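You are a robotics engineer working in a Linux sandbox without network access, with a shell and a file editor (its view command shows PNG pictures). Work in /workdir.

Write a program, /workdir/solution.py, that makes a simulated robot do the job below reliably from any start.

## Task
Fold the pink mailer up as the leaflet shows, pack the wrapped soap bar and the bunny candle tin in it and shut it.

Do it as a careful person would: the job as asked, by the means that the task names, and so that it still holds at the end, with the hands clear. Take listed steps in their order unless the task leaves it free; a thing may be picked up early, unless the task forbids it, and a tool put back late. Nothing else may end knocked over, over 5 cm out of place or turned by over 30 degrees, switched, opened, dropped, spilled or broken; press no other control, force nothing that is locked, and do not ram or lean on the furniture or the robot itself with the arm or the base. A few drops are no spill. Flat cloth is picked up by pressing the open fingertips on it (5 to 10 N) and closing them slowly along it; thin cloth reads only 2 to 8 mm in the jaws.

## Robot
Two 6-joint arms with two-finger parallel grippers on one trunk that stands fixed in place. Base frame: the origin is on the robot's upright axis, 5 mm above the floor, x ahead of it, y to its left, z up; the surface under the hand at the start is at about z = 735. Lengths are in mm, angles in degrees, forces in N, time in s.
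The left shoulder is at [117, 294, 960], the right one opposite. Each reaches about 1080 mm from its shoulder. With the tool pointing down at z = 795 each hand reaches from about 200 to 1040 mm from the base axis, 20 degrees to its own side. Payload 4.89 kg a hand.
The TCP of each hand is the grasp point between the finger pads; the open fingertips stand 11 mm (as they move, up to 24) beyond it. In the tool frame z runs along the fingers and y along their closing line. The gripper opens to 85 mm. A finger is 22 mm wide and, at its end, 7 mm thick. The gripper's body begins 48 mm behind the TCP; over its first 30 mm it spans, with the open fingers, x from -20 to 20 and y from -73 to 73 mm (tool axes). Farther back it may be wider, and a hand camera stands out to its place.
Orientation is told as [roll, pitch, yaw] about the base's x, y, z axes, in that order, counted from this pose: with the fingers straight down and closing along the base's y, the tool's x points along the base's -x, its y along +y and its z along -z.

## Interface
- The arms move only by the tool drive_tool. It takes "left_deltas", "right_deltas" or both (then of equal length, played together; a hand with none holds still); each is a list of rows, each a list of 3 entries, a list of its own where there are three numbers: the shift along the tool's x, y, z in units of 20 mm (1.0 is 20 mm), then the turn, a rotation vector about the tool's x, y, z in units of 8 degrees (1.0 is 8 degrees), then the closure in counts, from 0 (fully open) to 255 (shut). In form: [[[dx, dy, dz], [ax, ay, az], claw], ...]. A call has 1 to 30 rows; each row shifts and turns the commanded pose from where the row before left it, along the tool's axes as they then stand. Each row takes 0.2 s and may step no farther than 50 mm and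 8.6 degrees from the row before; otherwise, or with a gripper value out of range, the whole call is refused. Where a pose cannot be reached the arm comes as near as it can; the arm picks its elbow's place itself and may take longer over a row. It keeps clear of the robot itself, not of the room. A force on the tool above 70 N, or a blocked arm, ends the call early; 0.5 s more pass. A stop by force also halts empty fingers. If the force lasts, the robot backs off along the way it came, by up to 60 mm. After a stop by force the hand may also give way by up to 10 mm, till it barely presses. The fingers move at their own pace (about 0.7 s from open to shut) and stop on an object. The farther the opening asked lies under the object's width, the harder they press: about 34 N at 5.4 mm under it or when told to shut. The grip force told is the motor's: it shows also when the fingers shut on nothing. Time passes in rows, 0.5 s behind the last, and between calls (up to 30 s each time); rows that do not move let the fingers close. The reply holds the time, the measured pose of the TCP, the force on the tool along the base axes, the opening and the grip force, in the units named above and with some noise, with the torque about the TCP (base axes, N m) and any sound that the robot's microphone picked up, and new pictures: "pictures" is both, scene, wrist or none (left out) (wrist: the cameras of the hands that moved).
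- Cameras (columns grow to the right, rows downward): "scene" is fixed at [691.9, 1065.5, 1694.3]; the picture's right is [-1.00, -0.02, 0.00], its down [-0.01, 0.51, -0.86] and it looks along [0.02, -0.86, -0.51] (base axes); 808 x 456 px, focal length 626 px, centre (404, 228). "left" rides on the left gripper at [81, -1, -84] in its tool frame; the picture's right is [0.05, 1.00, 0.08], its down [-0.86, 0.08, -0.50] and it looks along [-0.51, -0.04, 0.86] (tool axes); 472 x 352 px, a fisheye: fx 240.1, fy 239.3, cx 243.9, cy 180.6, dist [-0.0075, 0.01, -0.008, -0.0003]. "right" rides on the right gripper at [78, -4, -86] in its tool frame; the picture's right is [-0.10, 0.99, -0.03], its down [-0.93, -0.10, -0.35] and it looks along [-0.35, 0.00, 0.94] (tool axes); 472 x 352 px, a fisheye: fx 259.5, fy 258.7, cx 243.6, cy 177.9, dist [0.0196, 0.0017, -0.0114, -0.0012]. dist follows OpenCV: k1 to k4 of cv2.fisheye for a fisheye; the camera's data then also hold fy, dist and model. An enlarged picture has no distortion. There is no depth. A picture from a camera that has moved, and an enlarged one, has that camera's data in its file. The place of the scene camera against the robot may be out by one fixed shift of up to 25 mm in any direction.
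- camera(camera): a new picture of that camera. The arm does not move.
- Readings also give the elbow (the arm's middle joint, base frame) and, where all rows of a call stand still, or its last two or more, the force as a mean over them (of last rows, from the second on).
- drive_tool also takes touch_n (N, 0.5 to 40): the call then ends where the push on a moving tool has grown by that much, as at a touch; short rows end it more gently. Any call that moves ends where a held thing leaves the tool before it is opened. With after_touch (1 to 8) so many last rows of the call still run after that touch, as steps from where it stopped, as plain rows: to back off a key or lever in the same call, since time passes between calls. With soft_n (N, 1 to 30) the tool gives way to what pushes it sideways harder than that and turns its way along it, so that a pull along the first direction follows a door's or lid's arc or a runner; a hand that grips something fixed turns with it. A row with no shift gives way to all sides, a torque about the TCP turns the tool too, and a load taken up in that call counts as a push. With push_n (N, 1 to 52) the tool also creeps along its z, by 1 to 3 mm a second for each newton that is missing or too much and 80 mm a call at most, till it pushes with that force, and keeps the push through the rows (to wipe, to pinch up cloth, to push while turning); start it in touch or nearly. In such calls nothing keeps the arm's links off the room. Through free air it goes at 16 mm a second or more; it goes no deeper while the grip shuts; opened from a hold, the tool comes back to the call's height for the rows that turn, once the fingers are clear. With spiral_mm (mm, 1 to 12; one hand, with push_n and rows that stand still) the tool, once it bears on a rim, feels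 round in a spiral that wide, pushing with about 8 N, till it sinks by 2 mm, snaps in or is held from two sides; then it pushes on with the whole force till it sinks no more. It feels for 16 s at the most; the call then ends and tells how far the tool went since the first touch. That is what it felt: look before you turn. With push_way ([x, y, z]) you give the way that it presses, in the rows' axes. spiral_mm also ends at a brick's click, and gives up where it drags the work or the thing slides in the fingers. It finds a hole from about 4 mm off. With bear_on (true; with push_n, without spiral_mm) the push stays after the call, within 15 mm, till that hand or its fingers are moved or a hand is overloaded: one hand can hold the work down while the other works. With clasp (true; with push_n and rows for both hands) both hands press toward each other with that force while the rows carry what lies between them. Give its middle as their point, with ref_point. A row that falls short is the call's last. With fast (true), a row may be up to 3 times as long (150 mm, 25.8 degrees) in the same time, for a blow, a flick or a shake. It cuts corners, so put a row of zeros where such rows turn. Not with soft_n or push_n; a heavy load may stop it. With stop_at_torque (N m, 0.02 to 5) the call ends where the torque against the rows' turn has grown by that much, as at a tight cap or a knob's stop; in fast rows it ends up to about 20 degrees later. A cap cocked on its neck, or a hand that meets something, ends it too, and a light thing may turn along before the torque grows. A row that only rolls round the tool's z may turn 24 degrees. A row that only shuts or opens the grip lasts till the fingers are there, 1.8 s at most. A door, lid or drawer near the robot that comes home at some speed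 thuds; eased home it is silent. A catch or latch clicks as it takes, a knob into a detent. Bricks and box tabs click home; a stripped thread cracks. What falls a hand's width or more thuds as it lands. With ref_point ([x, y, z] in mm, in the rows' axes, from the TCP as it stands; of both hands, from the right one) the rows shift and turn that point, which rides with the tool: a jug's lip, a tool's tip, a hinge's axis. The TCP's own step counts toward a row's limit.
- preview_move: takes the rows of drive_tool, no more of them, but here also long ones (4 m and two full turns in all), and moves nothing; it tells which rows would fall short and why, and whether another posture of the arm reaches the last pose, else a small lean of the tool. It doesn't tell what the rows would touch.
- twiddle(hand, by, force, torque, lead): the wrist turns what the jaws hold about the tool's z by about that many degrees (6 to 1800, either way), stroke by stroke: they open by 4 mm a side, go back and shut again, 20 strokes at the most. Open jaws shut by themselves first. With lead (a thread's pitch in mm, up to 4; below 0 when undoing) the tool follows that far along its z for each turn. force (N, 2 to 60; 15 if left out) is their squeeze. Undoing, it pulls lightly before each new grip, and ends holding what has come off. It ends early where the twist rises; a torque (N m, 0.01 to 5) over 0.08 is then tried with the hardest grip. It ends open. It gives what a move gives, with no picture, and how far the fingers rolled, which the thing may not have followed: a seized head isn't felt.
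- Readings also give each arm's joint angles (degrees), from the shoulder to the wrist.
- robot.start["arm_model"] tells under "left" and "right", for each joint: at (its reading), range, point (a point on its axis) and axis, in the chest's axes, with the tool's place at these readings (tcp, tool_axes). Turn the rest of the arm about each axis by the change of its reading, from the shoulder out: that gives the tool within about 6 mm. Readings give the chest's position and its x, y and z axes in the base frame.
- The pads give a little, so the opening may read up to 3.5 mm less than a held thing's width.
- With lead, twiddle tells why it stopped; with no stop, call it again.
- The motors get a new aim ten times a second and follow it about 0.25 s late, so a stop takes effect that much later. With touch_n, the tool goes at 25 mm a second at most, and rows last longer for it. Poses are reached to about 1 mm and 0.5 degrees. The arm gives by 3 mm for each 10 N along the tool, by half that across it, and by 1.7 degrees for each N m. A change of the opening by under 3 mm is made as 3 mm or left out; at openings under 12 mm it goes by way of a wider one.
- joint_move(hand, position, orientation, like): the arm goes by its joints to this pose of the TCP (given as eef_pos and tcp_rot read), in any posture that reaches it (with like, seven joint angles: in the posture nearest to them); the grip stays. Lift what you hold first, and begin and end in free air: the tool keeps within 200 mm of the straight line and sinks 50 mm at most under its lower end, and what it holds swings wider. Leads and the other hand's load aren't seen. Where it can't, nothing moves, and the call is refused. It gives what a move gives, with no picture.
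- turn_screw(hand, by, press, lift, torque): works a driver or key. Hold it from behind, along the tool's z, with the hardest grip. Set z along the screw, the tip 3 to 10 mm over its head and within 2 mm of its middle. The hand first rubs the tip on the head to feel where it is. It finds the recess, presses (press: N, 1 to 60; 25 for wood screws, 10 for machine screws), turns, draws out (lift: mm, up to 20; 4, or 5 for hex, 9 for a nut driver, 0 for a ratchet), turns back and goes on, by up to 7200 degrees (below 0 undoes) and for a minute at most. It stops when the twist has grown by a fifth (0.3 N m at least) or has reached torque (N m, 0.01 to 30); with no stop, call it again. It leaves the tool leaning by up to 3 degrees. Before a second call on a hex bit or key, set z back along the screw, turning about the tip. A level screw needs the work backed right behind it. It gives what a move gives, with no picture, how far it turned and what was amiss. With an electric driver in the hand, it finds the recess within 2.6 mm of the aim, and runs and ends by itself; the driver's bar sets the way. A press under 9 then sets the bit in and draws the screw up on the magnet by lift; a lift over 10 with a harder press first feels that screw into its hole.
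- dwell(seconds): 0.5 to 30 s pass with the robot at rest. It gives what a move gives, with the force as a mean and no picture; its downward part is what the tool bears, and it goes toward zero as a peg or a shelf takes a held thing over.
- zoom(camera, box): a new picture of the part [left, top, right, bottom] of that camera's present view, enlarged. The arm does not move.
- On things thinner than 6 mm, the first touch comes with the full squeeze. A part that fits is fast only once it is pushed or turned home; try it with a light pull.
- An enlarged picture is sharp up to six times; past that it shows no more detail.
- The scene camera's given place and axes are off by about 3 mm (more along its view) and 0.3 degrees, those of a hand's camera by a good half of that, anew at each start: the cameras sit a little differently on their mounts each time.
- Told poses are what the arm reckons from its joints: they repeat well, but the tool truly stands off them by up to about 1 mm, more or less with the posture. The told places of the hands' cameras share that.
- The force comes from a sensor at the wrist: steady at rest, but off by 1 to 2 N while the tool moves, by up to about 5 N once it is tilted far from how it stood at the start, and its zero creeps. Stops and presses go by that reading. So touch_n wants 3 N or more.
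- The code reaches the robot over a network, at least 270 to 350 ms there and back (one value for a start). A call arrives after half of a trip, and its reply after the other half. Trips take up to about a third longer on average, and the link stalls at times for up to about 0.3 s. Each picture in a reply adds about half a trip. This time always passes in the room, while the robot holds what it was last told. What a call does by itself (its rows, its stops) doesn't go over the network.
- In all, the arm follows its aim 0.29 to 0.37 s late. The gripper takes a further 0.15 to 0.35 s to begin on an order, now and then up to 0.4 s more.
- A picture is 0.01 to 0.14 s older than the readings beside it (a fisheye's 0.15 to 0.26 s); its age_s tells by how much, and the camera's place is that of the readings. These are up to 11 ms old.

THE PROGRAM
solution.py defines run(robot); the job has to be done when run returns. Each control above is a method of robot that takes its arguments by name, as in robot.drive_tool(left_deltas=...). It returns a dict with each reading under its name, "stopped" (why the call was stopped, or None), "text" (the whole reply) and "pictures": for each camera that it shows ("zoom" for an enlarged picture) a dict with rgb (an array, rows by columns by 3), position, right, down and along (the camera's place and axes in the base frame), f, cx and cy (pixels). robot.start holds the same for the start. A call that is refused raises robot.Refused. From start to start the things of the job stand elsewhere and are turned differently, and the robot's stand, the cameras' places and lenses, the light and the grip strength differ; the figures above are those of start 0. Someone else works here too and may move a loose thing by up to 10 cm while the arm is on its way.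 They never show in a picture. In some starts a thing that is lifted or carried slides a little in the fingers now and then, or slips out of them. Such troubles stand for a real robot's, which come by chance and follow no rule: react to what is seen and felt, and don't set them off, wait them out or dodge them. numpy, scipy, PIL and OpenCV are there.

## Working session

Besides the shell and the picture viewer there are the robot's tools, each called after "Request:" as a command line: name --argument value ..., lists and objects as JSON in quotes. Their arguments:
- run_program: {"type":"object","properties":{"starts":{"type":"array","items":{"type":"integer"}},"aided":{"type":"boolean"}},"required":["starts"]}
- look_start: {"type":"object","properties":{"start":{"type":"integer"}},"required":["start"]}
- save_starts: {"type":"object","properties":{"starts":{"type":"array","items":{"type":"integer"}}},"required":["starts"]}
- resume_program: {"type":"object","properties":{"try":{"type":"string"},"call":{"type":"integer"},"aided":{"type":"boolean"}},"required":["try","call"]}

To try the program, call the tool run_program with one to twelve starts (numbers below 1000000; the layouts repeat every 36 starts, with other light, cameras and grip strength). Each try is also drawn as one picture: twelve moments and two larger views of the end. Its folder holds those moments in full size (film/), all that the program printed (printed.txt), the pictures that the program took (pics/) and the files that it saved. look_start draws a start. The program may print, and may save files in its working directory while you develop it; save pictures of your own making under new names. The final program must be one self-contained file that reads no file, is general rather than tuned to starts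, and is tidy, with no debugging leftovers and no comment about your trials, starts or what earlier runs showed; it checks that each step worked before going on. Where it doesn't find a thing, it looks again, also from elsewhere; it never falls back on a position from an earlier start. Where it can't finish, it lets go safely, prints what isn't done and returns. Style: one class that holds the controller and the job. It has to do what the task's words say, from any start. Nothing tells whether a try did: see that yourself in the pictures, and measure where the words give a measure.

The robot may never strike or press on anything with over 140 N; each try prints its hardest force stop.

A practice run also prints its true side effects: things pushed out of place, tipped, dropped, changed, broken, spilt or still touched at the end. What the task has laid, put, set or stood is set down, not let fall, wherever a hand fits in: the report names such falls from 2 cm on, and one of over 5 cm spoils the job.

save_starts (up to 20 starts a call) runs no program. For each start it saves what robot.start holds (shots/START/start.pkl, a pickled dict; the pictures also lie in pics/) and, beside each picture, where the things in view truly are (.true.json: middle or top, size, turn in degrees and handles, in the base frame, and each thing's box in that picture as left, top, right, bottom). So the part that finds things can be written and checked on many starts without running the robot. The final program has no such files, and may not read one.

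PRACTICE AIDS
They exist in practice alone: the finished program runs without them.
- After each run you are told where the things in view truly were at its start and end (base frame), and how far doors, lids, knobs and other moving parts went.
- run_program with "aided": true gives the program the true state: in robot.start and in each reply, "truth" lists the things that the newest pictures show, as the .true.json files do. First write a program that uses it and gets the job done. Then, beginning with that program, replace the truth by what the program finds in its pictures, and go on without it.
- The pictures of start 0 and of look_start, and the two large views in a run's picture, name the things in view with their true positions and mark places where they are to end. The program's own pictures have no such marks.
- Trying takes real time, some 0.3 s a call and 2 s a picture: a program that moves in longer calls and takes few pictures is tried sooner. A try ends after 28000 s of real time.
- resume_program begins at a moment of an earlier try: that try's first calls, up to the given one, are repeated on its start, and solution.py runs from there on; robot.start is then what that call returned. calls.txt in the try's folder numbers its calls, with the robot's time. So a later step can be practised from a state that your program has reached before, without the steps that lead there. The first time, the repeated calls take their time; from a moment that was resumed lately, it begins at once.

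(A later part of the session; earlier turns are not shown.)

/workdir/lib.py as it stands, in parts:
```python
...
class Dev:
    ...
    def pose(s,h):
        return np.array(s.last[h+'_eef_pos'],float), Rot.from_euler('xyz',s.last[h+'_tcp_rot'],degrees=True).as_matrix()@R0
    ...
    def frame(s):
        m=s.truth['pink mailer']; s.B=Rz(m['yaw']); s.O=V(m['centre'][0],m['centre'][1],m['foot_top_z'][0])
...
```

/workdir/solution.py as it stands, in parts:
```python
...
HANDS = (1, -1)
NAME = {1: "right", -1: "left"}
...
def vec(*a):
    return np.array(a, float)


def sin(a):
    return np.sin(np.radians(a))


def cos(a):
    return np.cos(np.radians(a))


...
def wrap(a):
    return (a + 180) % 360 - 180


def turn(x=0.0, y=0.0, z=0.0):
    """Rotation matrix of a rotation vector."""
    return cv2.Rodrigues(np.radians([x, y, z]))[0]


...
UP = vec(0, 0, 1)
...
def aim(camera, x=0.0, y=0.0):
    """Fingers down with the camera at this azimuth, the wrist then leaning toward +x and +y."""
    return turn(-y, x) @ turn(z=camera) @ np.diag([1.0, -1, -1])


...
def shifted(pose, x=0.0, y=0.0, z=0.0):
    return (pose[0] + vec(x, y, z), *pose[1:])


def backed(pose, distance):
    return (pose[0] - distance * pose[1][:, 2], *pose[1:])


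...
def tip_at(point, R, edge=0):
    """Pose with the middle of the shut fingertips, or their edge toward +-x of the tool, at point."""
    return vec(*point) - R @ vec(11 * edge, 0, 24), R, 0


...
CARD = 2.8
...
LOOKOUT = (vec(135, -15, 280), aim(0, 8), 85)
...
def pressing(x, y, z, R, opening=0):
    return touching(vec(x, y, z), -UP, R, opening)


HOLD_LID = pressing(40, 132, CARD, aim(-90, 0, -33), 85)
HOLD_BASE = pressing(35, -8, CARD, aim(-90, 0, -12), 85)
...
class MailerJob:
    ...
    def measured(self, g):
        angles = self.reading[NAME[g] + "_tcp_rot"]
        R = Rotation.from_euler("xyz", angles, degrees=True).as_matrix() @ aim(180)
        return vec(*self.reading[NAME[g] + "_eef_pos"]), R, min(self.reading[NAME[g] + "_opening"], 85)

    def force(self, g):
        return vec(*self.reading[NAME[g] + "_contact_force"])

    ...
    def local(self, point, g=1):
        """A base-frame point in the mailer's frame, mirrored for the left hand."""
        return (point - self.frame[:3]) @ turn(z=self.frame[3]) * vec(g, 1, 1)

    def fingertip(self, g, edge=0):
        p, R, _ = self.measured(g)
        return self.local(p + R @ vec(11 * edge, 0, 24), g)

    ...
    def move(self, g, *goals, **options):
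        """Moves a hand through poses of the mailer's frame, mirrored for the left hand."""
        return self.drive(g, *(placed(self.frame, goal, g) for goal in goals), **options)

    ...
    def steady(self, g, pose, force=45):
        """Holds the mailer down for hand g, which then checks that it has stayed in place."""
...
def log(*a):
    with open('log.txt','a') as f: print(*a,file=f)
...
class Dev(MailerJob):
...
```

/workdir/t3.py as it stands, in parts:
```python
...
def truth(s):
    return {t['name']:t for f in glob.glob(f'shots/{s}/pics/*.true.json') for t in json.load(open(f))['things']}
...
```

```bash
cd /workdir && sed -n '/^== 4/,/^== 6/p' runs/067_start1122/log.txt | tr -s ' ' | cut -c1-200 | head -90; cat runs/066_start1122/printed.txt | head -20
```

```text
== 4 curl the tuck flap #0 call 53 t135 cpu8 [ 492.2 -116.6 734. -106. ]
#54 hold:735 l e[-1 -1 -1] F[0 1 0] o85 
#55 hold:736 l e[-2 0 -1] F[0 0 0] o85 
#56 hold:738 l e[ 0 1 14] F[-2 -5 33] o85 
#57 hold:743 l e[ 0 3 21] F[-1 -4 47] o85 
 scan ft 90
 fit#58 n1 q0.97 ft:91 | P@[-0.4 -0.1 2. ] y0.0 t0 fw=89 lfe=-16 rfe=-16
#59 curl_tuck:1263 r e[1 0 0] F[0 0 0] o0 
#60 lift_flap:1174 r e[1 0 3] F[ 1 -1 7] o0 
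#61 lift_flap:1180 r e[1 5 3] F[ 0 14 5] o0 
#62 lift_flap:1182 r e[3 3 0] F[2 9 1] o0 P@[ -1.3 -11.9 2. ] y-1.0 t0 l=7 tf=4 
#63 lift_flap:1185 r e[ 0 -1 0] F[1 0 0] o0 l=-0 tf=1 
#64 lift_flap:1187 r e[ 0 -1 0] F[1 0 1] o0 
#65 lift_flap:1190 r e[ 1 -1 0] F[ 0 -1 0] o0 
#66 curl_tuck:1265 r e[ 0 -2 -1] F[1 0 0] o85 
 scan ft 90
 scan tk 3
 fit#67 n1 q0.97 ft:91 | P@[-1.7 0.9 2. ] y-0.2 t0 fw=89 lfe=-16 rfe=-16
FAIL 4 RuntimeError('the fold tuck stands at 3 degrees')
 ! 68 stopped in row 4 (left hand): the held thing left the tool; the comman
#69 withdraw:766 l e[-1 -1 0] F[0 0 0] o85 
#69 withdraw:766 l e[-1 -1 0] F[0 0 0] o85 
#70 rise:711 l e[ 0 -1 0] F[0 1 0] o85 
#71 gather:730 r e[0 0 0] F[1 0 0] o85 l e[0 0 0] F[0 0 0] o85 
 scan ft 90.0685585789715
 scan tk 0
 fit#73 n2 q0.97 ft:90 | P@[-0.5 -0.3 2. ] y-0.1 t0 fw=89 lfe=-16 rfe=-16
== 4 curl the tuck flap #1 call 73 t181 cpu10 [ 480.2 -112.6 734. -106.9]
#74 hold:735 l e[0 0 0] F[0 0 0] o85 
#75 hold:736 l e[0 1 0] F[0 1 0] o85 
#76 hold:738 l e[ 1 1 14] F[-2 -6 31] o85 
#77 hold:743 l e[ 1 3 22] F[-2 -4 47] o85 
 scan ft 90
 fit#78 n1 q0.99 ft:90 | P@[-1.2 0.9 2. ] y-0.2 t0 fw=89 lfe=-16 rfe=-16
#79 curl_tuck:1263 r e[0 0 1] F[0 0 0] o0 
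#80 lift_flap:1174 r e[1 0 4] F[ 1 -2 6] o0 
#81 lift_flap:1180 r e[1 5 3] F[ 0 12 3] o0 
#82 lift_flap:1182 r e[2 5 3] F[ 2 12 4] o0 P@[-1.1 -2.4 2. ] y-0.1 t0 tf=35 
#83 lift_flap:1185 r e[1 0 0] F[1 0 1] o0 tf=14 
#84 lift_flap:1187 r e[0 0 0] F[1 0 0] o0 
#85 lift_flap:1190 r e[1 2 1] F[1 4 0] o0 l=5 tf=68 
#86 curl_tuck:1265 r e[0 0 0] F[1 0 1] o85 l=0 
 scan ft 90
 scan tk 30
 fit#87 n1 q0.97 ft:91 | P@[-0.6 0.9 2. ] y0.4 t0 fw=89 lfe=-16 rfe=-16
== 5 fold the back wall up #0 call 87 t219 cpu11 [ 477. -112.3 734. -107.4]
#88 fold_back_wall:1272 r e[0 1 1] F[2 0 0] o0 bw=2 tf=33 
#89 fold_back_wall:1273 r e[1 4 5] F[ 2 14 14] o0 P@[ 0. -1. 2.] y-1.6 t0 bw=94 l=10 tf=25 
#90 fold_back_wall:1275 r e[ 0 -1 0] F[1 0 1] o0 bw=45 l=1 tf=31 
 ! 91 stopped in row 4 (left hand): the held thing left the tool; the comman
#92 fold_back_wall:1276 l e[0 0 1] F[1 0 0] o85 
#92 fold_back_wall:1276 l e[0 0 1] F[1 0 0] o85 
#93 hold:735 l e[0 0 0] F[1 0 0] o85 
#94 hold:736 l e[0 0 0] F[1 0 0] o85 
#95 hold:738 l e[ 0 0 13] F[ 4 -5 31] o85 
#96 hold:743 l e[-1 2 19] F[ 2 -5 48] o85 
#97 fold_back_wall:1278 r e[ 0 -1 0] F[0 0 1] o0 bw=98 l=6 
#98 fold_back_wall:1279 r e[ 0 -1 0] F[2 1 1] o0 bw=108 
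#99 fold_back_wall:1280 r e[-1 0 2] F[1 1 3] o0 bw=124 l=2 
#100 fold_back_wall:1281 r e[ 1 5 12] F[ 5 9 29] o0 P@[-0.7 -8.6 2. ] y-3.6 t0 bw=142 lbe=-6 rbe=-6 
#103 fold_back_wall:1283 r e[-1 -1 0] F[ 0 -1 0] o85 bw=88 fw=84 lbe=-14 l=-0 rbe=-14 
 ! 104 stopped in row 4 (left hand): the held thing left the tool; the comman
#105 rise:711 l e[0 0 0] F[1 0 0] o85 
#105 rise:711 l e[0 0 0] F[1 0 0] o85 
#106 gather:730 r e[ 0 -1 0] F[0 0 0] o85 l e[-1 0 0] F[0 0 0] o85 
 scan bk 88.48395738810112
 scan ft 84
 scan rbe -15
 scan lbe -15
 fit#108 n2 q0.95 bk:89 ft:85 | P@[-0.3 0.7 2. ] y0.1 t0 lbe=-14 lfe=-16 rbe=-14 rfe=-16 tf=32
== 6 fold the right ears in #0 call 108 t284 cpu13 [ 469.3 -110. 734. -111.1]
Could not curl the tuck flap: the fold tuck stands at 3 degrees.
Could not curl the tuck flap: a move was stopped (stopped in row 9 (left hand): the force on the tool passed its limit at 70 N (the readings are from after the stop); the commanded pose is now the measured one).
Could not roll the right side wall in: a move was stopped (out of reach).
Could not roll the right side wall in: a move was stopped (out of reach).
Could not roll the right side wall in: a move was stopped (out of reach).
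Could not roll the right side wall in: a move was stopped (out of reach).
Not done: roll the right side wall in, roll the left side wall in, pack the soap, make room for the tin, pack the tin, fold the lid's right wing, fold the lid's left wing, shut the lid.
```

```bash
cd /workdir && for s in 1038 1123; do sed -n '/^== 4/,/^== 6/p' runs/069_start$s/log.txt | tr -s ' ' | cut -c1-200 | head -70; echo; done
```

```text
== 4 curl the tuck flap #0 call 54 t139 cpu10 [ 547.7 -209.2 737.2 -97.9]
#55 hold:736 l e[ 0 -1 -1] F[ 0 1 -2] o85 
#56 hold:737 l e[ 0 -1 0] F[ 0 0 -1] o85 
#57 hold:739 l e[ 1 -1 13] F[-2 -1 22] o85 
#58 hold:744 l e[ 2 0 23] F[-2 -2 39] o85 
#59 hold:744 l e[ 2 0 26] F[-1 -1 44] o85 
 scan ft 87
 fit#60 n1 q1.00 ft:88 | P@[ 0.1 -0.1 1.8] y-0.1 t0 fw=86 lfe=-6
#61 curl_tuck:1264 r e[0 0 0] F[0 0 0] o0 
#62 lift_flap:1175 r e[0 1 4] F[0 0 4] o0 
#63 lift_flap:1181 r e[1 4 3] F[ 0 11 2] o0 
#64 lift_flap:1183 r e[1 0 1] F[0 0 0] o0 P@[-3.1 -3.4 1.8] y-1.1 t0 
#65 lift_flap:1186 r e[0 0 0] F[0 0 0] o0 
#66 lift_flap:1188 r e[ 1 -1 1] F[0 0 0] o0 
#67 lift_flap:1191 r e[ 0 -1 1] F[0 0 0] o0 
#68 curl_tuck:1266 r e[ 0 -1 0] F[-1 0 0] o85 
 scan ft 88.50767392064994
 scan tk 3
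 fit#69 n1 q1.00 ft:89 | P@[0.1 0.6 1.8] y0.5 t0 fw=86 lfe=-6
FAIL 4 RuntimeError('the fold tuck stands at 3 degrees')
 ! 70 stopped in row 5 (left hand): the held thing left the tool; the comman
#71 withdraw:767 l e[0 0 0] F[ 0 1 -2] o85 
#71 withdraw:767 l e[0 0 0] F[ 0 1 -2] o85 
#72 rise:712 l e[0 0 0] F[ 0 1 -2] o85 
#73 gather:731 r e[-1 -1 1] F[0 0 0] o85 l e[1 0 0] F[0 0 0] o85 
 scan ft 87.91812966048684
 scan tk 0
 fit#75 n2 q0.99 ft:88 | P@[ 0.7 -0.6 1.8] y-0.4 t0 fw=86 lfe=-6 rfe=-6
== 4 curl the tuck flap #1 call 75 t187 cpu12 [ 543.7 -205.4 737.2 -99.6]
#76 hold:736 l e[ 0 -1 0] F[ 0 1 -2] o85 
#77 hold:737 l e[0 0 0] F[ 0 1 -1] o85 
#78 hold:739 l e[ 1 0 14] F[-3 -3 23] o85 
#79 hold:744 l e[ 2 1 23] F[-2 -2 40] o85 
#80 hold:744 l e[ 2 2 26] F[-1 0 43] o85 
 scan ft 87
 fit#81 n1 q0.99 ft:88 | P@[-0.2 0.2 1.8] y-0.5 t0 fw=86 lfe=-6
#82 curl_tuck:1264 r e[1 0 1] F[0 0 0] o0 
#83 lift_flap:1175 r e[1 1 4] F[ 0 -2 6] o0 
#84 lift_flap:1181 r e[1 5 3] F[-1 9 3] o0 
#85 lift_flap:1183 r e[3 5 3] F[ 1 12 4] o0 P@[-1.3 -3. 1.8] y-0.4 t0 tf=35 
#86 lift_flap:1186 r e[1 0 0] F[0 0 0] o0 tf=14 
#87 lift_flap:1188 r e[1 1 1] F[0 0 0] o0 
#88 lift_flap:1191 r e[1 2 1] F[0 4 1] o0 tf=73 
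#89 curl_tuck:1266 r e[ 0 0 -1] F[-1 0 -1] o85 tf=35 
 scan ft 87
 scan tk 33
 fit#90 n1 q0.99 ft:89 | P@[ 0.7 -0.4 1.8] y0.4 t0 fw=86 lfe=-6 tf=35
 ! 91 stopped in row 4 (left hand): the held thing left the tool; the comman
#92 curl_tuck:1270 l e[1 0 1] F[ 0 1 -1] o85 P@[-1.1 -1.7 1.8] y-0.6 t0 
#92 curl_tuck:1270 l e[1 0 1] F[ 0 1 -1] o85 
== 5 fold the back wall up #0 call 92 t230 cpu13 [ 541.5 -203.4 737.2 -100.4]
#93 hold:736 l e[ 0 -1 0] F[ 0 0 -1] o85 
#94 hold:737 l e[ 0 0 -1] F[0 0 0] o85 
#95 hold:739 l e[ 1 1 15] F[-3 -4 28] o85 
#96 hold:744 l e[ 2 2 24] F[-3 -4 44] o85 
#97 hold:744 l e[ 3 3 26] F[-4 -1 48] o85 
 scan ft 87
 fit#98 n1 q0.98 ft:88 | P@[ 0.5 -0.3 1.8] y-0.1 t0 fw=86 lfe=-6 rfe=-6
#99 fold_back_wall:1275 r e[ 0 -2 1] F[ 0 3 -1] o0 bw=2 l=2 
#100 fold_back_wall:1276 r e[2 1 6] F[ 0 12 12] o0 P@[ 0.9 -4.9 1.8] y-4.3 t0 bw=90 l=11 
#101 fold_back_wall:1278 r e[ 0 -2 1] F[-1 1 -1] o0 bw=43 l=1 
 ! 102 stopped in row 4 (left hand): the held thing left the tool; the comman
#103 fold_back_wall:1279 l e[0 0 1] F[ 1 -1 0] o85 
#103 fold_back_wall:1279 l e[0 0 1] F[ 1 -1 0] o85 
#104 hold:736 l e[0 0 1] F[1 0 0] o85 
#105 hold:737 l e[0 0 1] F[0 0 0] o85 
#106 hold:739 l e[ 0 1 12] F[ 0 -5 26] o85 
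#107 hold:744 l e[ 0 3 21] F[-1 -6 44] o85 
#108 fold_back_wall:1281 r e[0 0 1] F[0 2 0] o0 bw=95 l=7 
#109 fold_back_wall:1282 r e[-1 0 1] F[1 2 0] o0 bw=106 l=5 

== 4 curl the tuck flap #0 call 52 t130 cpu10 [ 563.4 -180.8 734.4 -90.1]
#53 hold:736 l e[0 0 0] F[-2 2 0] o85 
#54 hold:737 l e[0 0 0] F[-2 2 1] o85 
#55 hold:739 l e[ 0 0 13] F[-6 -1 25] o85 
#56 hold:744 l e[ 2 0 22] F[-5 -2 39] o85 
#57 hold:744 l e[ 3 1 25] F[-3 0 43] o85 
 scan ft 90
 fit#58 n1 q0.94 ft:91 | P@[-0.2 -0.1 1.6] y0.1 t0 fw=90 lfe=-28
#59 curl_tuck:1264 r e[1 0 0] F[0 0 0] o0 
#60 lift_flap:1175 r e[1 0 3] F[1 0 3] o0 
#61 lift_flap:1181 r e[1 4 3] F[ 0 12 1] o0 
#62 lift_flap:1183 r e[1 0 1] F[1 0 0] o0 tf=2 
#63 lift_flap:1186 r e[1 0 1] F[1 0 0] o0 
#64 lift_flap:1188 r e[1 0 0] F[1 0 0] o0 
 ! 65 stopped in row 9 (right hand): the force on the tool changed by as muc
#66 lift_flap:1191 l e[ 2 2 25] F[-3 2 46] o85 tf=62 
#66 lift_flap:1191 r e[ 0 -1 1] F[ 1 2 -1] o0 
FAIL 4 RuntimeError('the finger did not get under the flap')
#67 withdraw:767 r e[ 0 -1 1] F[0 0 0] o0 tf=33 
#68 rise:712 r e[ 0 -1 0] F[0 0 0] o0 
#69 withdraw:767 l e[-1 0 -2] F[-2 2 0] o85 
#70 rise:712 l e[-1 0 -2] F[-2 3 0] o85 
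#72 gather:731 r e[ 0 -1 1] F[1 1 0] o85 l e[ 0 0 -2] F[-1 1 0] o85 
 scan ft 90
 scan tk 30
 fit#74 n2 q0.97 ft:91 | P@[-0. -0.6 1.6] y0.4 t0 fw=90 lfe=-28 rfe=-28
== 4 curl the tuck flap #1 call 74 t181 cpu12 [ 562.6 -180.1 734.4 -90.4]
#75 hold:736 l e[0 1 0] F[-3 2 0] o85 
#76 hold:737 l e[0 0 0] F[-2 1 0] o85 
#77 hold:739 l e[ 1 0 13] F[-4 0 24] o85 
#78 hold:744 l e[ 2 0 22] F[-4 -3 39] o85 
#79 hold:744 l e[ 3 1 25] F[-2 -1 43] o85 
 scan ft 90
 fit#80 n1 q0.95 ft:91 | P@[-0.3 -0.5 1.6] y0.4 t0 fw=90 lfe=-28 tf=33
#81 curl_tuck:1264 r e[ 0 -1 1] F[0 0 0] o0 
#82 lift_flap:1175 r e[ 0 -1 3] F[1 0 4] o0 
#83 lift_flap:1188 r e[ 0 -1 1] F[0 0 0] o0 
#84 lift_flap:1191 r e[ 0 -1 1] F[0 3 1] o0 tf=78 
#85 curl_tuck:1266 r e[ 0 -1 0] F[0 1 0] o85 tf=38 
 scan ft 90
 scan tk 36
 fit#86 n1 q0.95 ft:91 | P@[-0.2 -0.5 1.6] y0.3 t0 fw=90 lfe=-28 tf=38
#87 curl_tuck:1270 l e[0 0 0] F[-1 1 0] o85 
== 5 fold the back wall up #0 call 87 t215 cpu13 [ 562.5 -180.2 734.4 -90.3]
#88 hold:736 l e[ 0 0 -1] F[-1 2 0] o85 
#89 hold:737 l e[-1 0 -1] F[0 1 0] o85 
#90 hold:739 l e[ 1 1 14] F[-4 -2 29] o85 
#91 hold:744 l e[ 2 2 23] F[-4 -3 46] o85 
 scan ft 90
 fit#92 n1 q0.97 ft:91 | P@[-0.5 -0. 0.6] y0.2 t0 fw=90 lfe=-28 rfe=-28
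#93 fold_back_wall:1275 r e[ 0 -1 0] F[0 2 1] o0 
#94 fold_back_wall:1276 r e[1 3 8] F[ 0 16 17] o0 bw=88 l=12 tf=46 
#95 fold_back_wall:1278 r e[ 1 -1 1] F[-1 1 1] o0 bw=42 l=1 tf=38 
 ! 96 stopped in row 4 (left hand): the held thing left the tool; the comman
#97 fold_back_wall:1279 l e[0 0 0] F[-1 1 0] o85 
#97 fold_back_wall:1279 l e[0 0 0] F[-1 1 0] o85 
#98 hold:736 l e[0 0 0] F[-1 1 0] o85 
#99 hold:737 l e[0 0 0] F[-2 1 0] o85 
#100 hold:739 l e[ 0 1 13] F[-4 -2 29] o85 
#101 hold:744 l e[ 1 2 20] F[ 0 -4 46] o85 
#102 fold_back_wall:1281 r e[-1 0 0] F[0 2 2] o0 bw=97 l=7 
#103 fold_back_wall:1282 r e[-1 0 1] F[0 2 1] o0 bw=108 
#104 fold_back_wall:1283 r e[-1 0 2] F[0 1 3] o0 bw=124 l=2 
#105 fold_back_wall:1284 r e[ 0 8 12] F[ 3 18 21] o0 P@[-0.3 -2.3 0.6] y-0.7 t0 bw=143 lbe=-10 rbe=-10 
#108 fold_back_wall:1286 r e[-2 0 1] F[1 1 0] o85 bw=90 fw=82 lbe=-20 l=-0 
#109 rise:712 l e[ 0 -1 0] F[-1 1 0] o85 
#110 gather:731 r e[-1 0 0] F[1 0 0] o85 l e[0 0 0] F[-1 1 -1] o85 rbe=-20 
 scan bk 90.42162309436074
 scan ft 82.63774156905282
 scan rbe -18
```

```bash
cd /workdir && sed -n 60,90p runs/066_start1122/calls.txt | cut -c1-220; cat > x1.py <<'EOF'

def both(s,tag=''):
    B=turn(z=s.frame[3])
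    t=s.robot.truth['pink mailer']
    log('   >>',tag,*(f'{NAME[g][0]} e{((s.measured(g)[0]-s.pose[g][0])@B)} F{(s.force(g)@B)}' for g in HANDS),s.local(vec(*t['centre'])),'%.1f'%wrap(t['yaw']-s.frame[3]))
def curl(s):
    g=s.lid_hand
    s.steady(g,HOLD_LID)
    s.move(g, tip_at((100, 200, 110), aim(-45)), tip_at((0, 285, 60), aim(-90)))
    R=aim(-90); hinge,out=vec(0,214,0),vec(0,1,0); edge=-np.sign(R[:,0]@out); length=56.8
    def at(radius, angle, height):
        return tip_at(hinge + radius * (out * cos(angle) + UP * sin(angle)) + UP * height, R, edge)
    s.move(g, *(at(length + 8, 0, z) for z in (35, 16, 9, 6, 3.5, 1, -1.3, -3.5)))
    floor=s.fingertip(g,edge)[2]; both(s,'floor %.1f'%floor)
    for d in (2,5,5,8,8,11,11,14,14,17,17):
        s.move(g,at(length-d,0,floor-3),step=4); both(s,d)
    raise Quit
Dev.curl_tuck=curl
EOF
./mk 5 069_start1122 4 && cat x1.py >> solution.py
```

```text
60 153.5 s drive_tool
61 155.3 s drive_tool
62 158.7 s drive_tool
63 160.6 s drive_tool
64 161.9 s drive_tool
65 165.6 s drive_tool
66 170.6 s drive_tool
67 171.0 s camera
68 173.8 s drive_tool
69 176.3 s drive_tool
70 180.6 s drive_tool
71 180.9 s camera
72 181.4 s camera
73 186.0 s drive_tool
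74 189.4 s drive_tool
75 191.7 s drive_tool
76 193.1 s drive_tool
77 193.4 s camera
78 197.9 s drive_tool
79 200.4 s drive_tool
80 202.2 s drive_tool
81 204.8 s drive_tool
82 207.0 s drive_tool
83 209.1 s drive_tool
84 211.3 s drive_tool
85 213.7 s drive_tool
86 217.8 s drive_tool
87 218.2 s camera
88 218.7 s camera
89 223.4 s drive_tool
90 226.7 s drive_tool
resume 069_start1122 call 53
```

Request:
resume_program --try "069_start1122" --call 53 --aided true

```text
start 1122: the program ran to its end; ended at 169 s after 19 calls; force stops 0; side effects: gift mailer lid is still touched; gift mailer flap is still touched; gift mailer left dust is still touched; picture: runs/070_start1122/film.png
truly, at the start (base frame, mm): pink mailer middle [611.0, -351.0, 736.0], turned -37.0 degrees; wrapped soap bar middle [779.0, 8.0, 745.0], turned 62.0 degrees; pink mailer inside top [613.0, -347.0, 737.0], turned -37.0 degrees; bunny candle tin middle [527.0, -532.0, 744.0], turned -59.0 degrees; pink mailer front wall middle [561.0, -417.0, 736.0], turned to 0.0 degrees (shut 90.0, open 0.0); pink mailer left front ear middle [472.0, -348.0, 736.0], turned to -0.0 degrees (shut 90.0, open 0.0); pink mailer right front ear middle [652.0, -483.0, 736.0], turned to -0.0 degrees (shut 90.0, open 0.0); pink mailer left lid wing middle [626.0, -156.0, 736.0], turned to 0.0 degrees (shut 90.0, open 0.0); pink mailer left back ear middle [570.0, -218.0, 736.0], turned to 0.0 degrees (shut 90.0, open 0.0); pink mailer left outer wall middle [511.0, -275.0, 736.0], turned to -0.0 degrees (shut 90.0, open 0.0); pink mailer right outer wall middle [711.0, -426.0, 736.0], turned to -0.0 degrees (shut 90.0, open 0.0); pink mailer tuck flap middle [757.0, -157.0, 736.0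], turned to -0.0 degrees (shut 90.0, open 0.0); pink mailer left wall top middle [484.0, -254.0, 736.0], turned to -0.0 degrees (shut 90.0, open 0.0); pink mailer right wall top middle [739.0, -447.0, 736.0], turned to -0.0 degrees (shut 90.0, open 0.0); pink mailer left inner wall middle [456.0, -234.0, 736.0], turned to -0.0 degrees (shut 90.0, open 0.0); pink mailer lid middle [710.0, -219.0, 736.0], turned to -0.0 degrees (shut 90.0, open 0.0)
truly, at the end (base frame, mm): pink mailer middle [487.0, -108.0, 736.0], turned -109.0 degrees; wrapped soap bar middle [779.0, 8.0, 745.0], turned 62.0 degrees; pink mailer inside top [491.0, -110.0, 737.0], turned -109.0 degrees; bunny candle tin middle [527.0, -532.0, 744.0], turned -59.0 degrees; pink mailer tuck flap middle [716.0, -186.0, 736.0], turned to 0.5 degrees (shut 90.0, open 0.0); pink mailer lid middle [643.0, -161.0, 736.0], turned to 0.0 degrees (shut 90.0, open 0.0); pink mailer left lid wing middle [676.0, -61.0, 736.0], turned to 0.1 degrees (shut 90.0, open 0.0); pink mailer back wall middle [566.0, -135.0, 736.0], turned to -0.0 degrees (shut 90.0, open 0.0); pink mailer left back ear middle [600.0, -28.0, 736.0], turned to 0.3 degrees (shut 90.0, open 0.0); pink mailer right lid wing middle [609.0, -260.0, 736.0], turned to 0.3 degrees (shut 90.0, open 0.0); pink mailer left outer wall middle [527.0, 10.0, 736.0], turned to 0.0 degrees (shut 90.0, open 0.0); pink mailer right back ear middle [528.0, -241.0, 736.0], turned to 0.3 degrees (shut 90.0, open 0.0); pink mailer left wall top middle [538.0, 43.0, 736.0], turned to -0.0 degrees (shut 90.0, open 0.0); pink mailer front wall middle [438.0, -92.0, 767.0], turned to 89.4 degrees (shut 90.0, open 0.0); pink mailer left inner wall middle [549.0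, 75.0, 736.0], turned to -0.0 degrees (shut 90.0, open 0.0); pink mailer left front ear middle [467.0, 16.0, 766.0], turned to -17.3 degrees (shut 90.0, open 0.0)
truly, parts that move: pink mailer front wall turns from 90 (shut) to 0 (open) degrees: 0 at the start, 0 to 151.3 on the way, 89.4 at the end; pink mailer left front ear turns from 90 (shut) to 0 (open) degrees: -0 at the start, -38.7 to -0 on the way, -17.3 at the end; pink mailer right front ear turns from 90 (shut) to 0 (open) degrees: -0 at the start, -38.7 to -0 on the way, -17.3 at the end; pink mailer left lid wing turns from 90 (shut) to 0 (open) degrees: 0 at the start, 0 to 0.2 on the way, 0.1 at the end; pink mailer left back ear turns from 90 (shut) to 0 (open) degrees: 0 at the start, 0 to 0.3 on the way, 0.3 at the end; pink mailer left outer wall turns from 90 (shut) to 0 (open) degrees: -0 at the start, -0 to 0.8 on the way, 0 at the end; pink mailer right outer wall turns from 90 (shut) to 0 (open) degrees: -0 at the start, -0 to 0.3 on the way, 0.3 at the end; pink mailer tuck flap turns from 90 (shut) to 0 (open) degrees: -0 at the start, -0 to 0.5 on the way, 0.5 at the end
```

```bash
cd /workdir && d=$(ls -d runs/*_start1122 | tail -1); grep '>>' $d/log.txt | tr -s ' '
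```

```text
 >> floor 0.3 r e[ 1.4 -0.1 3.8] F[1.5 0.5 6.4] l e[ 0.4 1.8 23.7] F[-1.1 -0. 43.3] [-0.5 0.6 2.1] 0.0
 >> 2 r e[1.7 2.2 3.1] F[-0.8 8.1 3.7] l e[ 0.4 1.8 23.7] F[-1.2 -0.3 43.6] [-0.5 0.6 2.1] 0.0
 >> 5 r e[2.4 4.3 3.2] F[ 1.1 14.2 2.2] l e[ 0.7 1.5 23.7] F[-1.4 -1.4 43.9] [-1.4 0.3 2.1] 0.0
 >> 5 r e[2.4 4.3 3.2] F[ 1.2 14.4 1.7] l e[ 0.7 1.4 23.7] F[-1.1 -1.6 43.9] [-1.4 0.3 2.1] 0.0
 >> 8 r e[3.1 6.1 3.3] F[ 3.6 17.9 0.6] l e[ 0.5 1. 23.7] F[-1.3 -3.3 44.1] [-2.1 -1. 2.1] -1.0
 >> 8 r e[3.1 6.1 3.3] F[ 3.7 18. 1.2] l e[ 0.6 1. 23.7] F[-1.2 -3.4 44.1] [-2.1 -1. 2.1] -1.0
 >> 11 r e[4.3 6.4 3.3] F[ 5.7 19.1 0.6] l e[-0.2 0. 23.2] F[-2.5 -6.3 44. ] [-4.5 -3.7 2.1] -2.0
 >> 11 r e[4.1 6.1 3.3] F[ 5.6 18.5 0.8] l e[-0.5 0.2 22.9] F[-3.1 -5.7 43.3] [-5.4 -4. 2.1] -2.0
 >> 14 r e[5. 7.6 3.3] F[ 8. 22.4 0.8] l e[-0.6 -0.3 22.7] F[-4.9 -8.2 43.9] [-5.8 -6.2 2.1] -2.0
 >> 14 r e[5. 7.5 3.3] F[ 7.9 22.2 0.7] l e[-0.7 -0. 22.5] F[-5.2 -7.5 43.7] [-5.8 -6.2 2.1] -2.0
 >> 17 r e[5.6 8.4 3.6] F[ 8.8 25.2 0.2] l e[-1.3 -1.2 22.2] F[ -7. -10.4 43.8] [-7.5 -7.7 2.1] -3.0
 >> 17 r e[5.6 8.4 3.6] F[ 8.5 25. -0.3] l e[-1.4 -1.2 22.2] F[ -7. -10.7 44.1] [-7.5 -7.7 2.1] -3.0
```

```bash
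cd /workdir && cat > x1.py <<'EOF'

def both(s,tag=''):
    B=turn(z=s.frame[3]); T=s.robot.truth
    t=T['pink mailer']
    log('   >>',tag,*(f'{NAME[g][0]} e{((s.measured(g)[0]-s.pose[g][0])@B)} F{(s.force(g)@B)}' for g in HANDS),'M',10*vec(*s.reading[NAME[-s.lid_hand]+'_wrist_torque'])@B,s.local(vec(*t['centre'])),'%.1f'%wrap(t['yaw']-s.frame[3]),*(T['pink mailer '+n]['now'] for n in ('back wall','lid','tuck flap')))
def curl(s):
    g=s.lid_hand
    s.steady(g,HOLD_BASE,49)
    s.move(g, tip_at((100, 200, 110), aim(-45)), tip_at((0, 285, 60), aim(-90)))
    R=aim(-90); hinge,out=vec(0,214,0),vec(0,1,0); edge=-np.sign(R[:,0]@out); length=56.8; first=36
    def at(radius, angle, height):
        return tip_at(hinge + radius * (out * cos(angle) + UP * sin(angle)) + UP * height, R, edge)
    s.move(g, *(at(length + 8, 0, z) for z in (35, 16, 9, 6, 3.5, 1, -1.3, -3.5)))
    floor=s.fingertip(g,edge)[2]; both(s,'floor %.1f'%floor)
    s.move(g,at(length-5,0,floor-3),step=4); both(s,5)
    length = (s.fingertip(g, edge) - hinge) @ out
    for aa in ((1.5,3),(5,7),(9,12),(15,19),(23,27),(32,36)):
        s.move(g, *(at(length - np.interp(a, (0, 8, first), (5, 8.5, 9)), a, floor - max(0, 2 - a / 4)) for a in aa)); both(s,aa)
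    raise Quit
Dev.curl_tuck=curl
EOF
./mk 5 067_start1122 4 && cat x1.py >> solution.py
```

```text
resume 067_start1122 call 53
```

Request:
resume_program --try "067_start1122" --call 53 --aided true

```text
start 1122: the program ran to its end; ended at 158 s after 10 calls; force stops 1, the hardest at 70 N; side effects: gift mailer is still touched; picture: runs/071_start1122/film.png
truly, at the start (base frame, mm): pink mailer middle [611.0, -351.0, 736.0], turned -37.0 degrees; wrapped soap bar middle [779.0, 8.0, 745.0], turned 62.0 degrees; pink mailer inside top [613.0, -347.0, 737.0], turned -37.0 degrees; bunny candle tin middle [527.0, -532.0, 744.0], turned -59.0 degrees; pink mailer front wall middle [561.0, -417.0, 736.0], turned to 0.0 degrees (shut 90.0, open 0.0); pink mailer left front ear middle [472.0, -348.0, 736.0], turned to -0.0 degrees (shut 90.0, open 0.0); pink mailer right front ear middle [652.0, -483.0, 736.0], turned to -0.0 degrees (shut 90.0, open 0.0); pink mailer left lid wing middle [626.0, -156.0, 736.0], turned to 0.0 degrees (shut 90.0, open 0.0); pink mailer left back ear middle [570.0, -218.0, 736.0], turned to 0.0 degrees (shut 90.0, open 0.0); pink mailer left outer wall middle [511.0, -275.0, 736.0], turned to -0.0 degrees (shut 90.0, open 0.0); pink mailer right outer wall middle [711.0, -426.0, 736.0], turned to -0.0 degrees (shut 90.0, open 0.0); pink mailer tuck flap middle [757.0, -157.0, 736.0], turned to -0.0 degrees (shut 90.0, open 0.0); pink mailer left wall top middle [484.0, -254.0, 736.0], turned to -0.0 degrees (shut 90.0, open 0.0); pink mailer right wall top middle [739.0, -447.0, 736.0], turned to -0.0 degrees (shut 90.0, open 0.0); pink mailer left inner wall middle [456.0, -234.0, 736.0], turned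 to -0.0 degrees (shut 90.0, open 0.0); pink mailer lid middle [710.0, -219.0, 736.0], turned to -0.0 degrees (shut 90.0, open 0.0)
truly, at the end (base frame, mm): pink mailer middle [489.0, -115.0, 736.0], turned -107.0 degrees; wrapped soap bar middle [779.0, 8.0, 745.0], turned 62.0 degrees; pink mailer inside top [492.0, -116.0, 737.0], turned -107.0 degrees; bunny candle tin middle [527.0, -532.0, 744.0], turned -59.0 degrees; pink mailer tuck flap middle [721.0, -184.0, 736.0], turned to 0.1 degrees (shut 90.0, open 0.0); pink mailer front wall middle [439.0, -100.0, 767.0], turned to 88.9 degrees (shut 90.0, open 0.0); pink mailer back wall middle [568.0, -139.0, 736.0], turned to -0.0 degrees (shut 90.0, open 0.0); pink mailer left outer wall middle [524.0, 5.0, 736.0], turned to 0.0 degrees (shut 90.0, open 0.0); pink mailer left front ear middle [465.0, 9.0, 766.0], turned to -15.8 degrees (shut 90.0, open 0.0); pink mailer left back ear middle [599.0, -30.0, 736.0], turned to 0.3 degrees (shut 90.0, open 0.0); pink mailer lid middle [646.0, -162.0, 736.0], turned to 0.3 degrees (shut 90.0, open 0.0); pink mailer left wall top middle [534.0, 38.0, 736.0], turned to 0.0 degrees (shut 90.0, open 0.0); pink mailer right front ear middle [401.0, -205.0, 766.0], turned to -15.8 degrees (shut 90.0, open 0.0); pink mailer right outer wall middle [453.0, -235.0, 736.0], turned to 0.1 degrees (shut 90.0, open 0.0); pink mailer left inner wall middle [544.0, 71.0, 736.0], turned to 0.0 degrees (shut 90.0, open 0.0); pink mailer right lid wing middle [616.0, -262.0, 736.0], turned to 0.1 degrees (shut 90.0, open 0.0)
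truly, parts that move: pink mailer front wall turns from 90 (shut) to 0 (open) degrees: 0 at the start, 0 to 150.6 on the way, 88.9 at the end; pink mailer left front ear turns from 90 (shut) to 0 (open) degrees: -0 at the start, -35.7 to -0 on the way, -15.8 at the end; pink mailer right front ear turns from 90 (shut) to 0 (open) degrees: -0 at the start, -35.7 to -0 on the way, -15.8 at the end; pink mailer left lid wing turns from 90 (shut) to 0 (open) degrees: 0 at the start, 0 to 0.2 on the way, 0.2 at the end; pink mailer left back ear turns from 90 (shut) to 0 (open) degrees: 0 at the start, 0 to 0.3 on the way, 0.3 at the end; pink mailer left outer wall turns from 90 (shut) to 0 (open) degrees: -0 at the start, -0 to 0.7 on the way, 0 at the end; pink mailer right outer wall turns from 90 (shut) to 0 (open) degrees: -0 at the start, -0 to 0.1 on the way, 0.1 at the end; pink mailer tuck flap turns from 90 (shut) to 0 (open) degrees: -0 at the start, -0 to 0.1 on the way, 0.1 at the end
```

```bash
cd /workdir && d=$(ls -d runs/*_start1122 | tail -1); grep '>>' $d/log.txt | tr -s ' '
```

```text
 >> floor 0.0 r e[ 0.7 -0.8 3.5] F[-1.2 -1.1 5.4] l e[ 0.4 2.6 21.1] F[-1.6 -2.8 46.4] M [-4.2 3.6 1.1] [-0.5 -0.4 2. ] 0.0 -0.0 0.6 0.0
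 >> 5 r e[1.6 4.2 3.3] F[ 1.1 15. 1.9] l e[-0.7 2.8 20.3] F[-3.8 -3.5 45.4] M [-4.3 5.3 0.7] [-0.5 -0.4 2. ] 0.0 0.0 0.6 0.0
 >> (1.5, 3) r e[2.1 4.7 2.2] F[ 2. 15.2 0.1] l e[ 0.1 2.1 19.1] F[-2. -4.5 44.1] M [-5. 0.7 -0.8] [-0.2 -1.4 2. ] 0.0 0.3 1.4 0.0
```

```bash
cd /workdir && d=$(ls -d runs/*_start1122 | tail -1); cat $d/log.txt | tr -s ' ' | cut -c1-220 | tail -8; grep -l "70 N" runs/0[56]*/printed.txt | while read f; do echo $f; grep "70 N" $f | cut -c1-110; done | tail -50; sed -n 1,75p src/b_model.py
```

```text
#61 curl:1697 r e[2 4 3] F[ 1 15 2] o0 
 >> 5 r e[1.6 4.2 3.3] F[ 1.1 15. 1.9] l e[-0.7 2.8 20.3] F[-3.8 -3.5 45.4] M [-4.3 5.3 0.7] [-0.5 -0.4 2. ] 0.0 0.0 0.6 0.0
#62 curl:1700 r e[2 5 2] F[ 2 15 0] o0 
 >> (1.5, 3) r e[2.1 4.7 2.2] F[ 2. 15.2 0.1] l e[ 0.1 2.1 19.1] F[-2. -4.5 44.1] M [-5. 0.7 -0.8] [-0.2 -1.4 2. ] 0.0 0.3 1.4 0.0
 ! 63 stopped in row 2 (left hand): the force on the tool passed its limit a
#63 curl:1700 r e[0 0 0] F[1 0 0] o0 P@[-0.6 -3.6 2. ] y-1.0 t0 
FAIL 4 RuntimeError('a move was stopped (stopped in row 2 (left hand): the force on the tool passed its limit at 70 N (the readings are from after the stop); the commanded pose is now the measured one)')
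END t157 P@[-0.6 -3.6 2. ] y-1.0 t0 fw=89 lfe=-16 rfe=-16
runs/053_start220/printed.txt
Could not roll the right side wall in: a move was stopped (stopped in row 7 (left hand): the force on the tool
runs/054_start262/printed.txt
Could not move the mailer to a free spot: a move was stopped (stopped in row 23 (right hand): the force on the
runs/066_start1122/printed.txt
Could not curl the tuck flap: a move was stopped (stopped in row 9 (left hand): the force on the tool passed i
runs/067_start1123/printed.txt
Could not curl the tuck flap: a move was stopped (stopped in row 8 (left hand): the force on the tool passed i
# ---------------------------------------------------------------- the mailer

CARD = 2.8
HALF_WIDTH, HALF_DEPTH, WALL, LID = 93.2, 51.5, 63.0, 99.5
BLANK_MIDDLE = vec(0, 50, 0)
ITEMS = {"tin": (52, 52, 18), "soap": (81, 51, 21)}  # length, width, height
MAP_MIDDLE, MAP_HALF, MAP_STEP = (700, 0), (600, 1000), 10


def make_panels():
    """name: (parent, point on the hinge, hinge axis, outline in the flat blank)."""
    def whole(half):
        return np.array(half + [(-x, y) for x, y in half[::-1]], float)

    panels = {
        "base": (None, None, None, whole([(93.2, -51.5), (93.2, 51.5)])),
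        "front": ("base", (0, -51.5), (-1, 0), whole([(5, -105), (10.5, -114.3), (90.6, -114.3), (90.6, -51.5)])),
        "back": ("base", (0, 51.5), (1, 0), whole([(90.6, 51.5), (90.6, 114.5)])),
        "lid": ("back", (0, 114.5), (1, 0), whole([(82.6, 114.5), (82.6, 214)])),
        "tuck": ("lid", (0, 214), (1, 0),
                 whole([(77.5, 214), (77.5, 249), (75.8, 257.2), (71, 264.4), (64, 269.1), (55.5, 270.8)]))}
    ear = np.array([(89.9, 54.8), (133.5, 54.8), (137.4, 58.7), (137.4, 96.5), (112.5, 111), (89.9, 112.5)])
    for g in HANDS:
        for name, parent, hinge, outline in (
                ("front ear", "front", 89.9, ear * (1, -1)),
                ("back ear", "back", 89.9, ear),
                ("outer", "base", 93.2, [(93.2, -53), (156.3, -53), (156.3, 53), (93.2, 53)]),
                ("rim", ("outer", g), 156.3, [(156.3, -48.8), (163.2, -48.5), (163.2, 48.5), (156.3, 48.8)]),
                ("inner", ("rim", g), 163.2, [(163.2, -48.5), (224, -45.7), (224, -9.5), (227, -8), (227, 8),
                                              (224, 9.5), (224, 45.7), (163.2, 48.5)]),
                ("wing", "lid", 82, [(82, 117.3), (91, 118.3), (100, 122), (109, 128), (118, 136), (127, 147),
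                                     (136, 159.3), (136, 188.5), (82, 207.7)])):
            panels[name, g] = (parent, (g * hinge, 0), (0, -g), np.array(outline) * (g, 1))
    return panels


PANELS = make_panels()


def make_edge_samples():
    """Points along both faces' outlines: their panel's index, their place and the outline's direction."""
    samples = []
    for index, (_, _, _, outline) in enumerate(PANELS.values()):
        for a, b in zip(outline, np.roll(outline, -1, 0)):
            n = int(norm(b - a) / 6)
            samples += [(index, *(a + (b - a) * (i + 0.5) / n), z, *((b - a) / norm(b - a)), 0)
                        for i in range(n) for z in (-CARD / 2, CARD / 2)]
    samples = np.array(samples)
    return samples[:, 0].astype(int), samples[:, 1:4], samples[:, 4:]


EDGE_PANEL, EDGE_POINT, EDGE_WAY = make_edge_samples()


def panel_frames(frame, folds):
    """name: (rotation, shift) that take a flat panel to its place, for these fold angles."""
    frames = {"base": (turn(z=frame[3]), frame[:3] + UP * CARD / 2)}
    for name, (parent, hinge, axis, _) in PANELS.items():
        if parent:
            R, t = frames[parent]
            Q, h = turn(*(vec(*axis) * folds.get(name, 0))), vec(*hinge, 0)
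            frames[name] = (R @ Q, t + R @ (h - Q @ h))
    return frames


def folded(frame, folds, panel, points):
    """Places of points of the flat blank that lie on the panels with these indices."""
    R, t = (np.array(part)[panel] for part in zip(*panel_frames(frame, folds).values()))
    return np.einsum("nij,nj->ni", R, points) + t


def silhouette(frame, folds, to_pixels, shape):
    """Mask of the mailer in a picture of this shape."""
    mask = np.zeros(shape[:2], np.uint8)
    for name, (R, t) in panel_frames(frame, folds).items():
```

```bash
cd /workdir && cat > x1.py <<'EOF'

def both(s,tag=''):
    B=turn(z=s.frame[3]); T=s.robot.truth
    t=T['pink mailer']
    log('   >>',tag,*(f'{NAME[g][0]} e{((s.measured(g)[0]-s.pose[g][0])@B)} F{(s.force(g)@B)}' for g in HANDS),'M',10*vec(*s.reading[NAME[-s.lid_hand]+'_wrist_torque'])@B,'o%.1f'%s.reading[NAME[-s.lid_hand]+'_opening'],s.local(vec(*t['centre']))[:2],'%.1f'%wrap(t['yaw']-s.frame[3]))
def curl(s):
    g=s.lid_hand
    R=aim(-90); hinge,out=vec(0,214,0),vec(0,1,0); edge=-np.sign(R[:,0]@out); length=56.8; first=36
    def at(radius, angle, height):
        return tip_at(hinge + radius * (out * cos(angle) + UP * sin(angle)) + UP * height, R, edge)
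    for x,lean,F in ((35,12,49),(26,12,49),(35,12,40),(26,22,49),(26,22,43)):
      try:
        H=pressing(x, -8, CARD, aim(-90, 0, -lean), 85)
        s.steady(g,H,F); log('   >> ----',x,lean,F)
        s.move(g, tip_at((100, 200, 110), aim(-45)), tip_at((0, 285, 60), aim(-90)))
        s.move(g, *(at(length + 8, 0, z) for z in (35, 16, 9, 6, 3.5, 1, -1.3, -3.5)))
        floor=s.fingertip(g,edge)[2]; both(s,'floor %.1f'%floor)
        for d in (5,5,5,7,7,7):
            s.move(g,at(length-d,0,floor-3),step=4,rest=3); both(s,d)
      except RuntimeError as e: log('   >>',str(e)[:90])
      s.move(g,at(length+10,0,5),at(length+10,0,70),LOOKOUT)
      s.move(-g,shifted(H,z=6),backed(H,60))
    raise Quit
Dev.curl_tuck=curl
EOF
./mk 5 067_start1122 4 && cat x1.py >> solution.py
```

```text
resume 067_start1122 call 53
```

Request:
resume_program --try "067_start1122" --call 53 --aided true

```text
start 1122: the program ran to its end; ended at 304 s after 76 calls; force stops 0; side effects: none; picture: runs/072_start1122/film.png
truly, at the start (base frame, mm): pink mailer middle [611.0, -351.0, 736.0], turned -37.0 degrees; wrapped soap bar middle [779.0, 8.0, 745.0], turned 62.0 degrees; pink mailer inside top [613.0, -347.0, 737.0], turned -37.0 degrees; bunny candle tin middle [527.0, -532.0, 744.0], turned -59.0 degrees; pink mailer front wall middle [561.0, -417.0, 736.0], turned to 0.0 degrees (shut 90.0, open 0.0); pink mailer left front ear middle [472.0, -348.0, 736.0], turned to -0.0 degrees (shut 90.0, open 0.0); pink mailer right front ear middle [652.0, -483.0, 736.0], turned to -0.0 degrees (shut 90.0, open 0.0); pink mailer left lid wing middle [626.0, -156.0, 736.0], turned to 0.0 degrees (shut 90.0, open 0.0); pink mailer left back ear middle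 [570.0, -218.0, 736.0], turned to 0.0 degrees (shut 90.0, open 0.0); pink mailer left outer wall middle [511.0, -275.0, 736.0], turned to -0.0 degrees (shut 90.0, open 0.0); pink mailer right outer wall middle [711.0, -426.0, 736.0], turned to -0.0 degrees (shut 90.0, open 0.0); pink mailer tuck flap middle [757.0, -157.0, 736.0], turned to -0.0 degrees (shut 90.0, open 0.0); pink mailer left wall top middle [484.0, -254.0, 736.0], turned to -0.0 degrees (shut 90.0, open 0.0); pink mailer right wall top middle [739.0, -447.0, 736.0], turned to -0.0 degrees (shut 90.0, open 0.0); pink mailer left inner wall middle [456.0, -234.0, 736.0], turned to -0.0 degrees (shut 90.0, open 0.0); pink mailer lid middle [710.0, -219.0, 736.0], turned to -0.0 degrees (shut 90.0, open 0.0)
truly, at the end (base frame, mm): pink mailer middle [485.0, -114.0, 736.0], turned -107.0 degrees; wrapped soap bar middle [779.0, 8.0, 745.0], turned 62.0 degrees; pink mailer inside top [488.0, -116.0, 737.0], turned -107.0 degrees; bunny candle tin middle [527.0, -532.0, 744.0], turned -59.0 degrees; pink mailer front wall middle [435.0, -99.0, 767.0], turned to 88.9 degrees (shut 90.0, open 0.0); pink mailer left front ear middle [462.0, 10.0, 766.0], turned to -15.7 degrees (shut 90.0, open 0.0); pink mailer left outer wall middle [522.0, 5.0, 736.0], turned to 0.4 degrees (shut 90.0, open 0.0); pink mailer back wall middle [564.0, -139.0, 736.0], turned to -0.0 degrees (shut 90.0, open 0.0); pink mailer right front ear middle [396.0, -204.0, 766.0], turned to -15.7 degrees (shut 90.0, open 0.0); pink mailer left back ear middle [596.0, -32.0, 736.0], turned to 0.4 degrees (shut 90.0, open 0.0); pink mailer left wall top middle [532.0, 38.0, 736.0], turned to -0.0 degrees (shut 90.0, open 0.0);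 pink mailer right outer wall middle [447.0, -234.0, 736.0], turned to 0.1 degrees (shut 90.0, open 0.0); pink mailer left inner wall middle [543.0, 70.0, 736.0], turned to -0.0 degrees (shut 90.0, open 0.0); pink mailer right back ear middle [529.0, -246.0, 736.0], turned to 0.1 degrees (shut 90.0, open 0.0); pink mailer right wall top middle [437.0, -267.0, 736.0], turned to -0.0 degrees (shut 90.0, open 0.0); pink mailer lid middle [641.0, -164.0, 736.0], turned to 0.4 degrees (shut 90.0, open 0.0)
truly, parts that move: pink mailer front wall turns from 90 (shut) to 0 (open) degrees: 0 at the start, 0 to 89.1 on the way, 88.9 at the end; pink mailer left front ear turns from 90 (shut) to 0 (open) degrees: -0 at the start, -15.8 to -0 on the way, -15.7 at the end; pink mailer right front ear turns from 90 (shut) to 0 (open) degrees: -0 at the start, -15.8 to -0 on the way, -15.7 at the end; pink mailer left lid wing turns from 90 (shut) to 0 (open) degrees: 0 at the start, 0 to 0.2 on the way, 0.2 at the end; pink mailer left back ear turns from 90 (shut) to 0 (open) degrees: 0 at the start, 0 to 0.4 on the way, 0.4 at the end; pink mailer left outer wall turns from 90 (shut) to 0 (open) degrees: -0 at the start, -0 to 0.4 on the way, 0.4 at the end; pink mailer right outer wall turns from 90 (shut) to 0 (open) degrees: -0 at the start, -0 to 0.1 on the way, 0.1 at the end; pink mailer tuck flap turns from 90 (shut) to 0 (open) degrees: -0 at the start, -0 to -0 on the way, 0 at the end
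```

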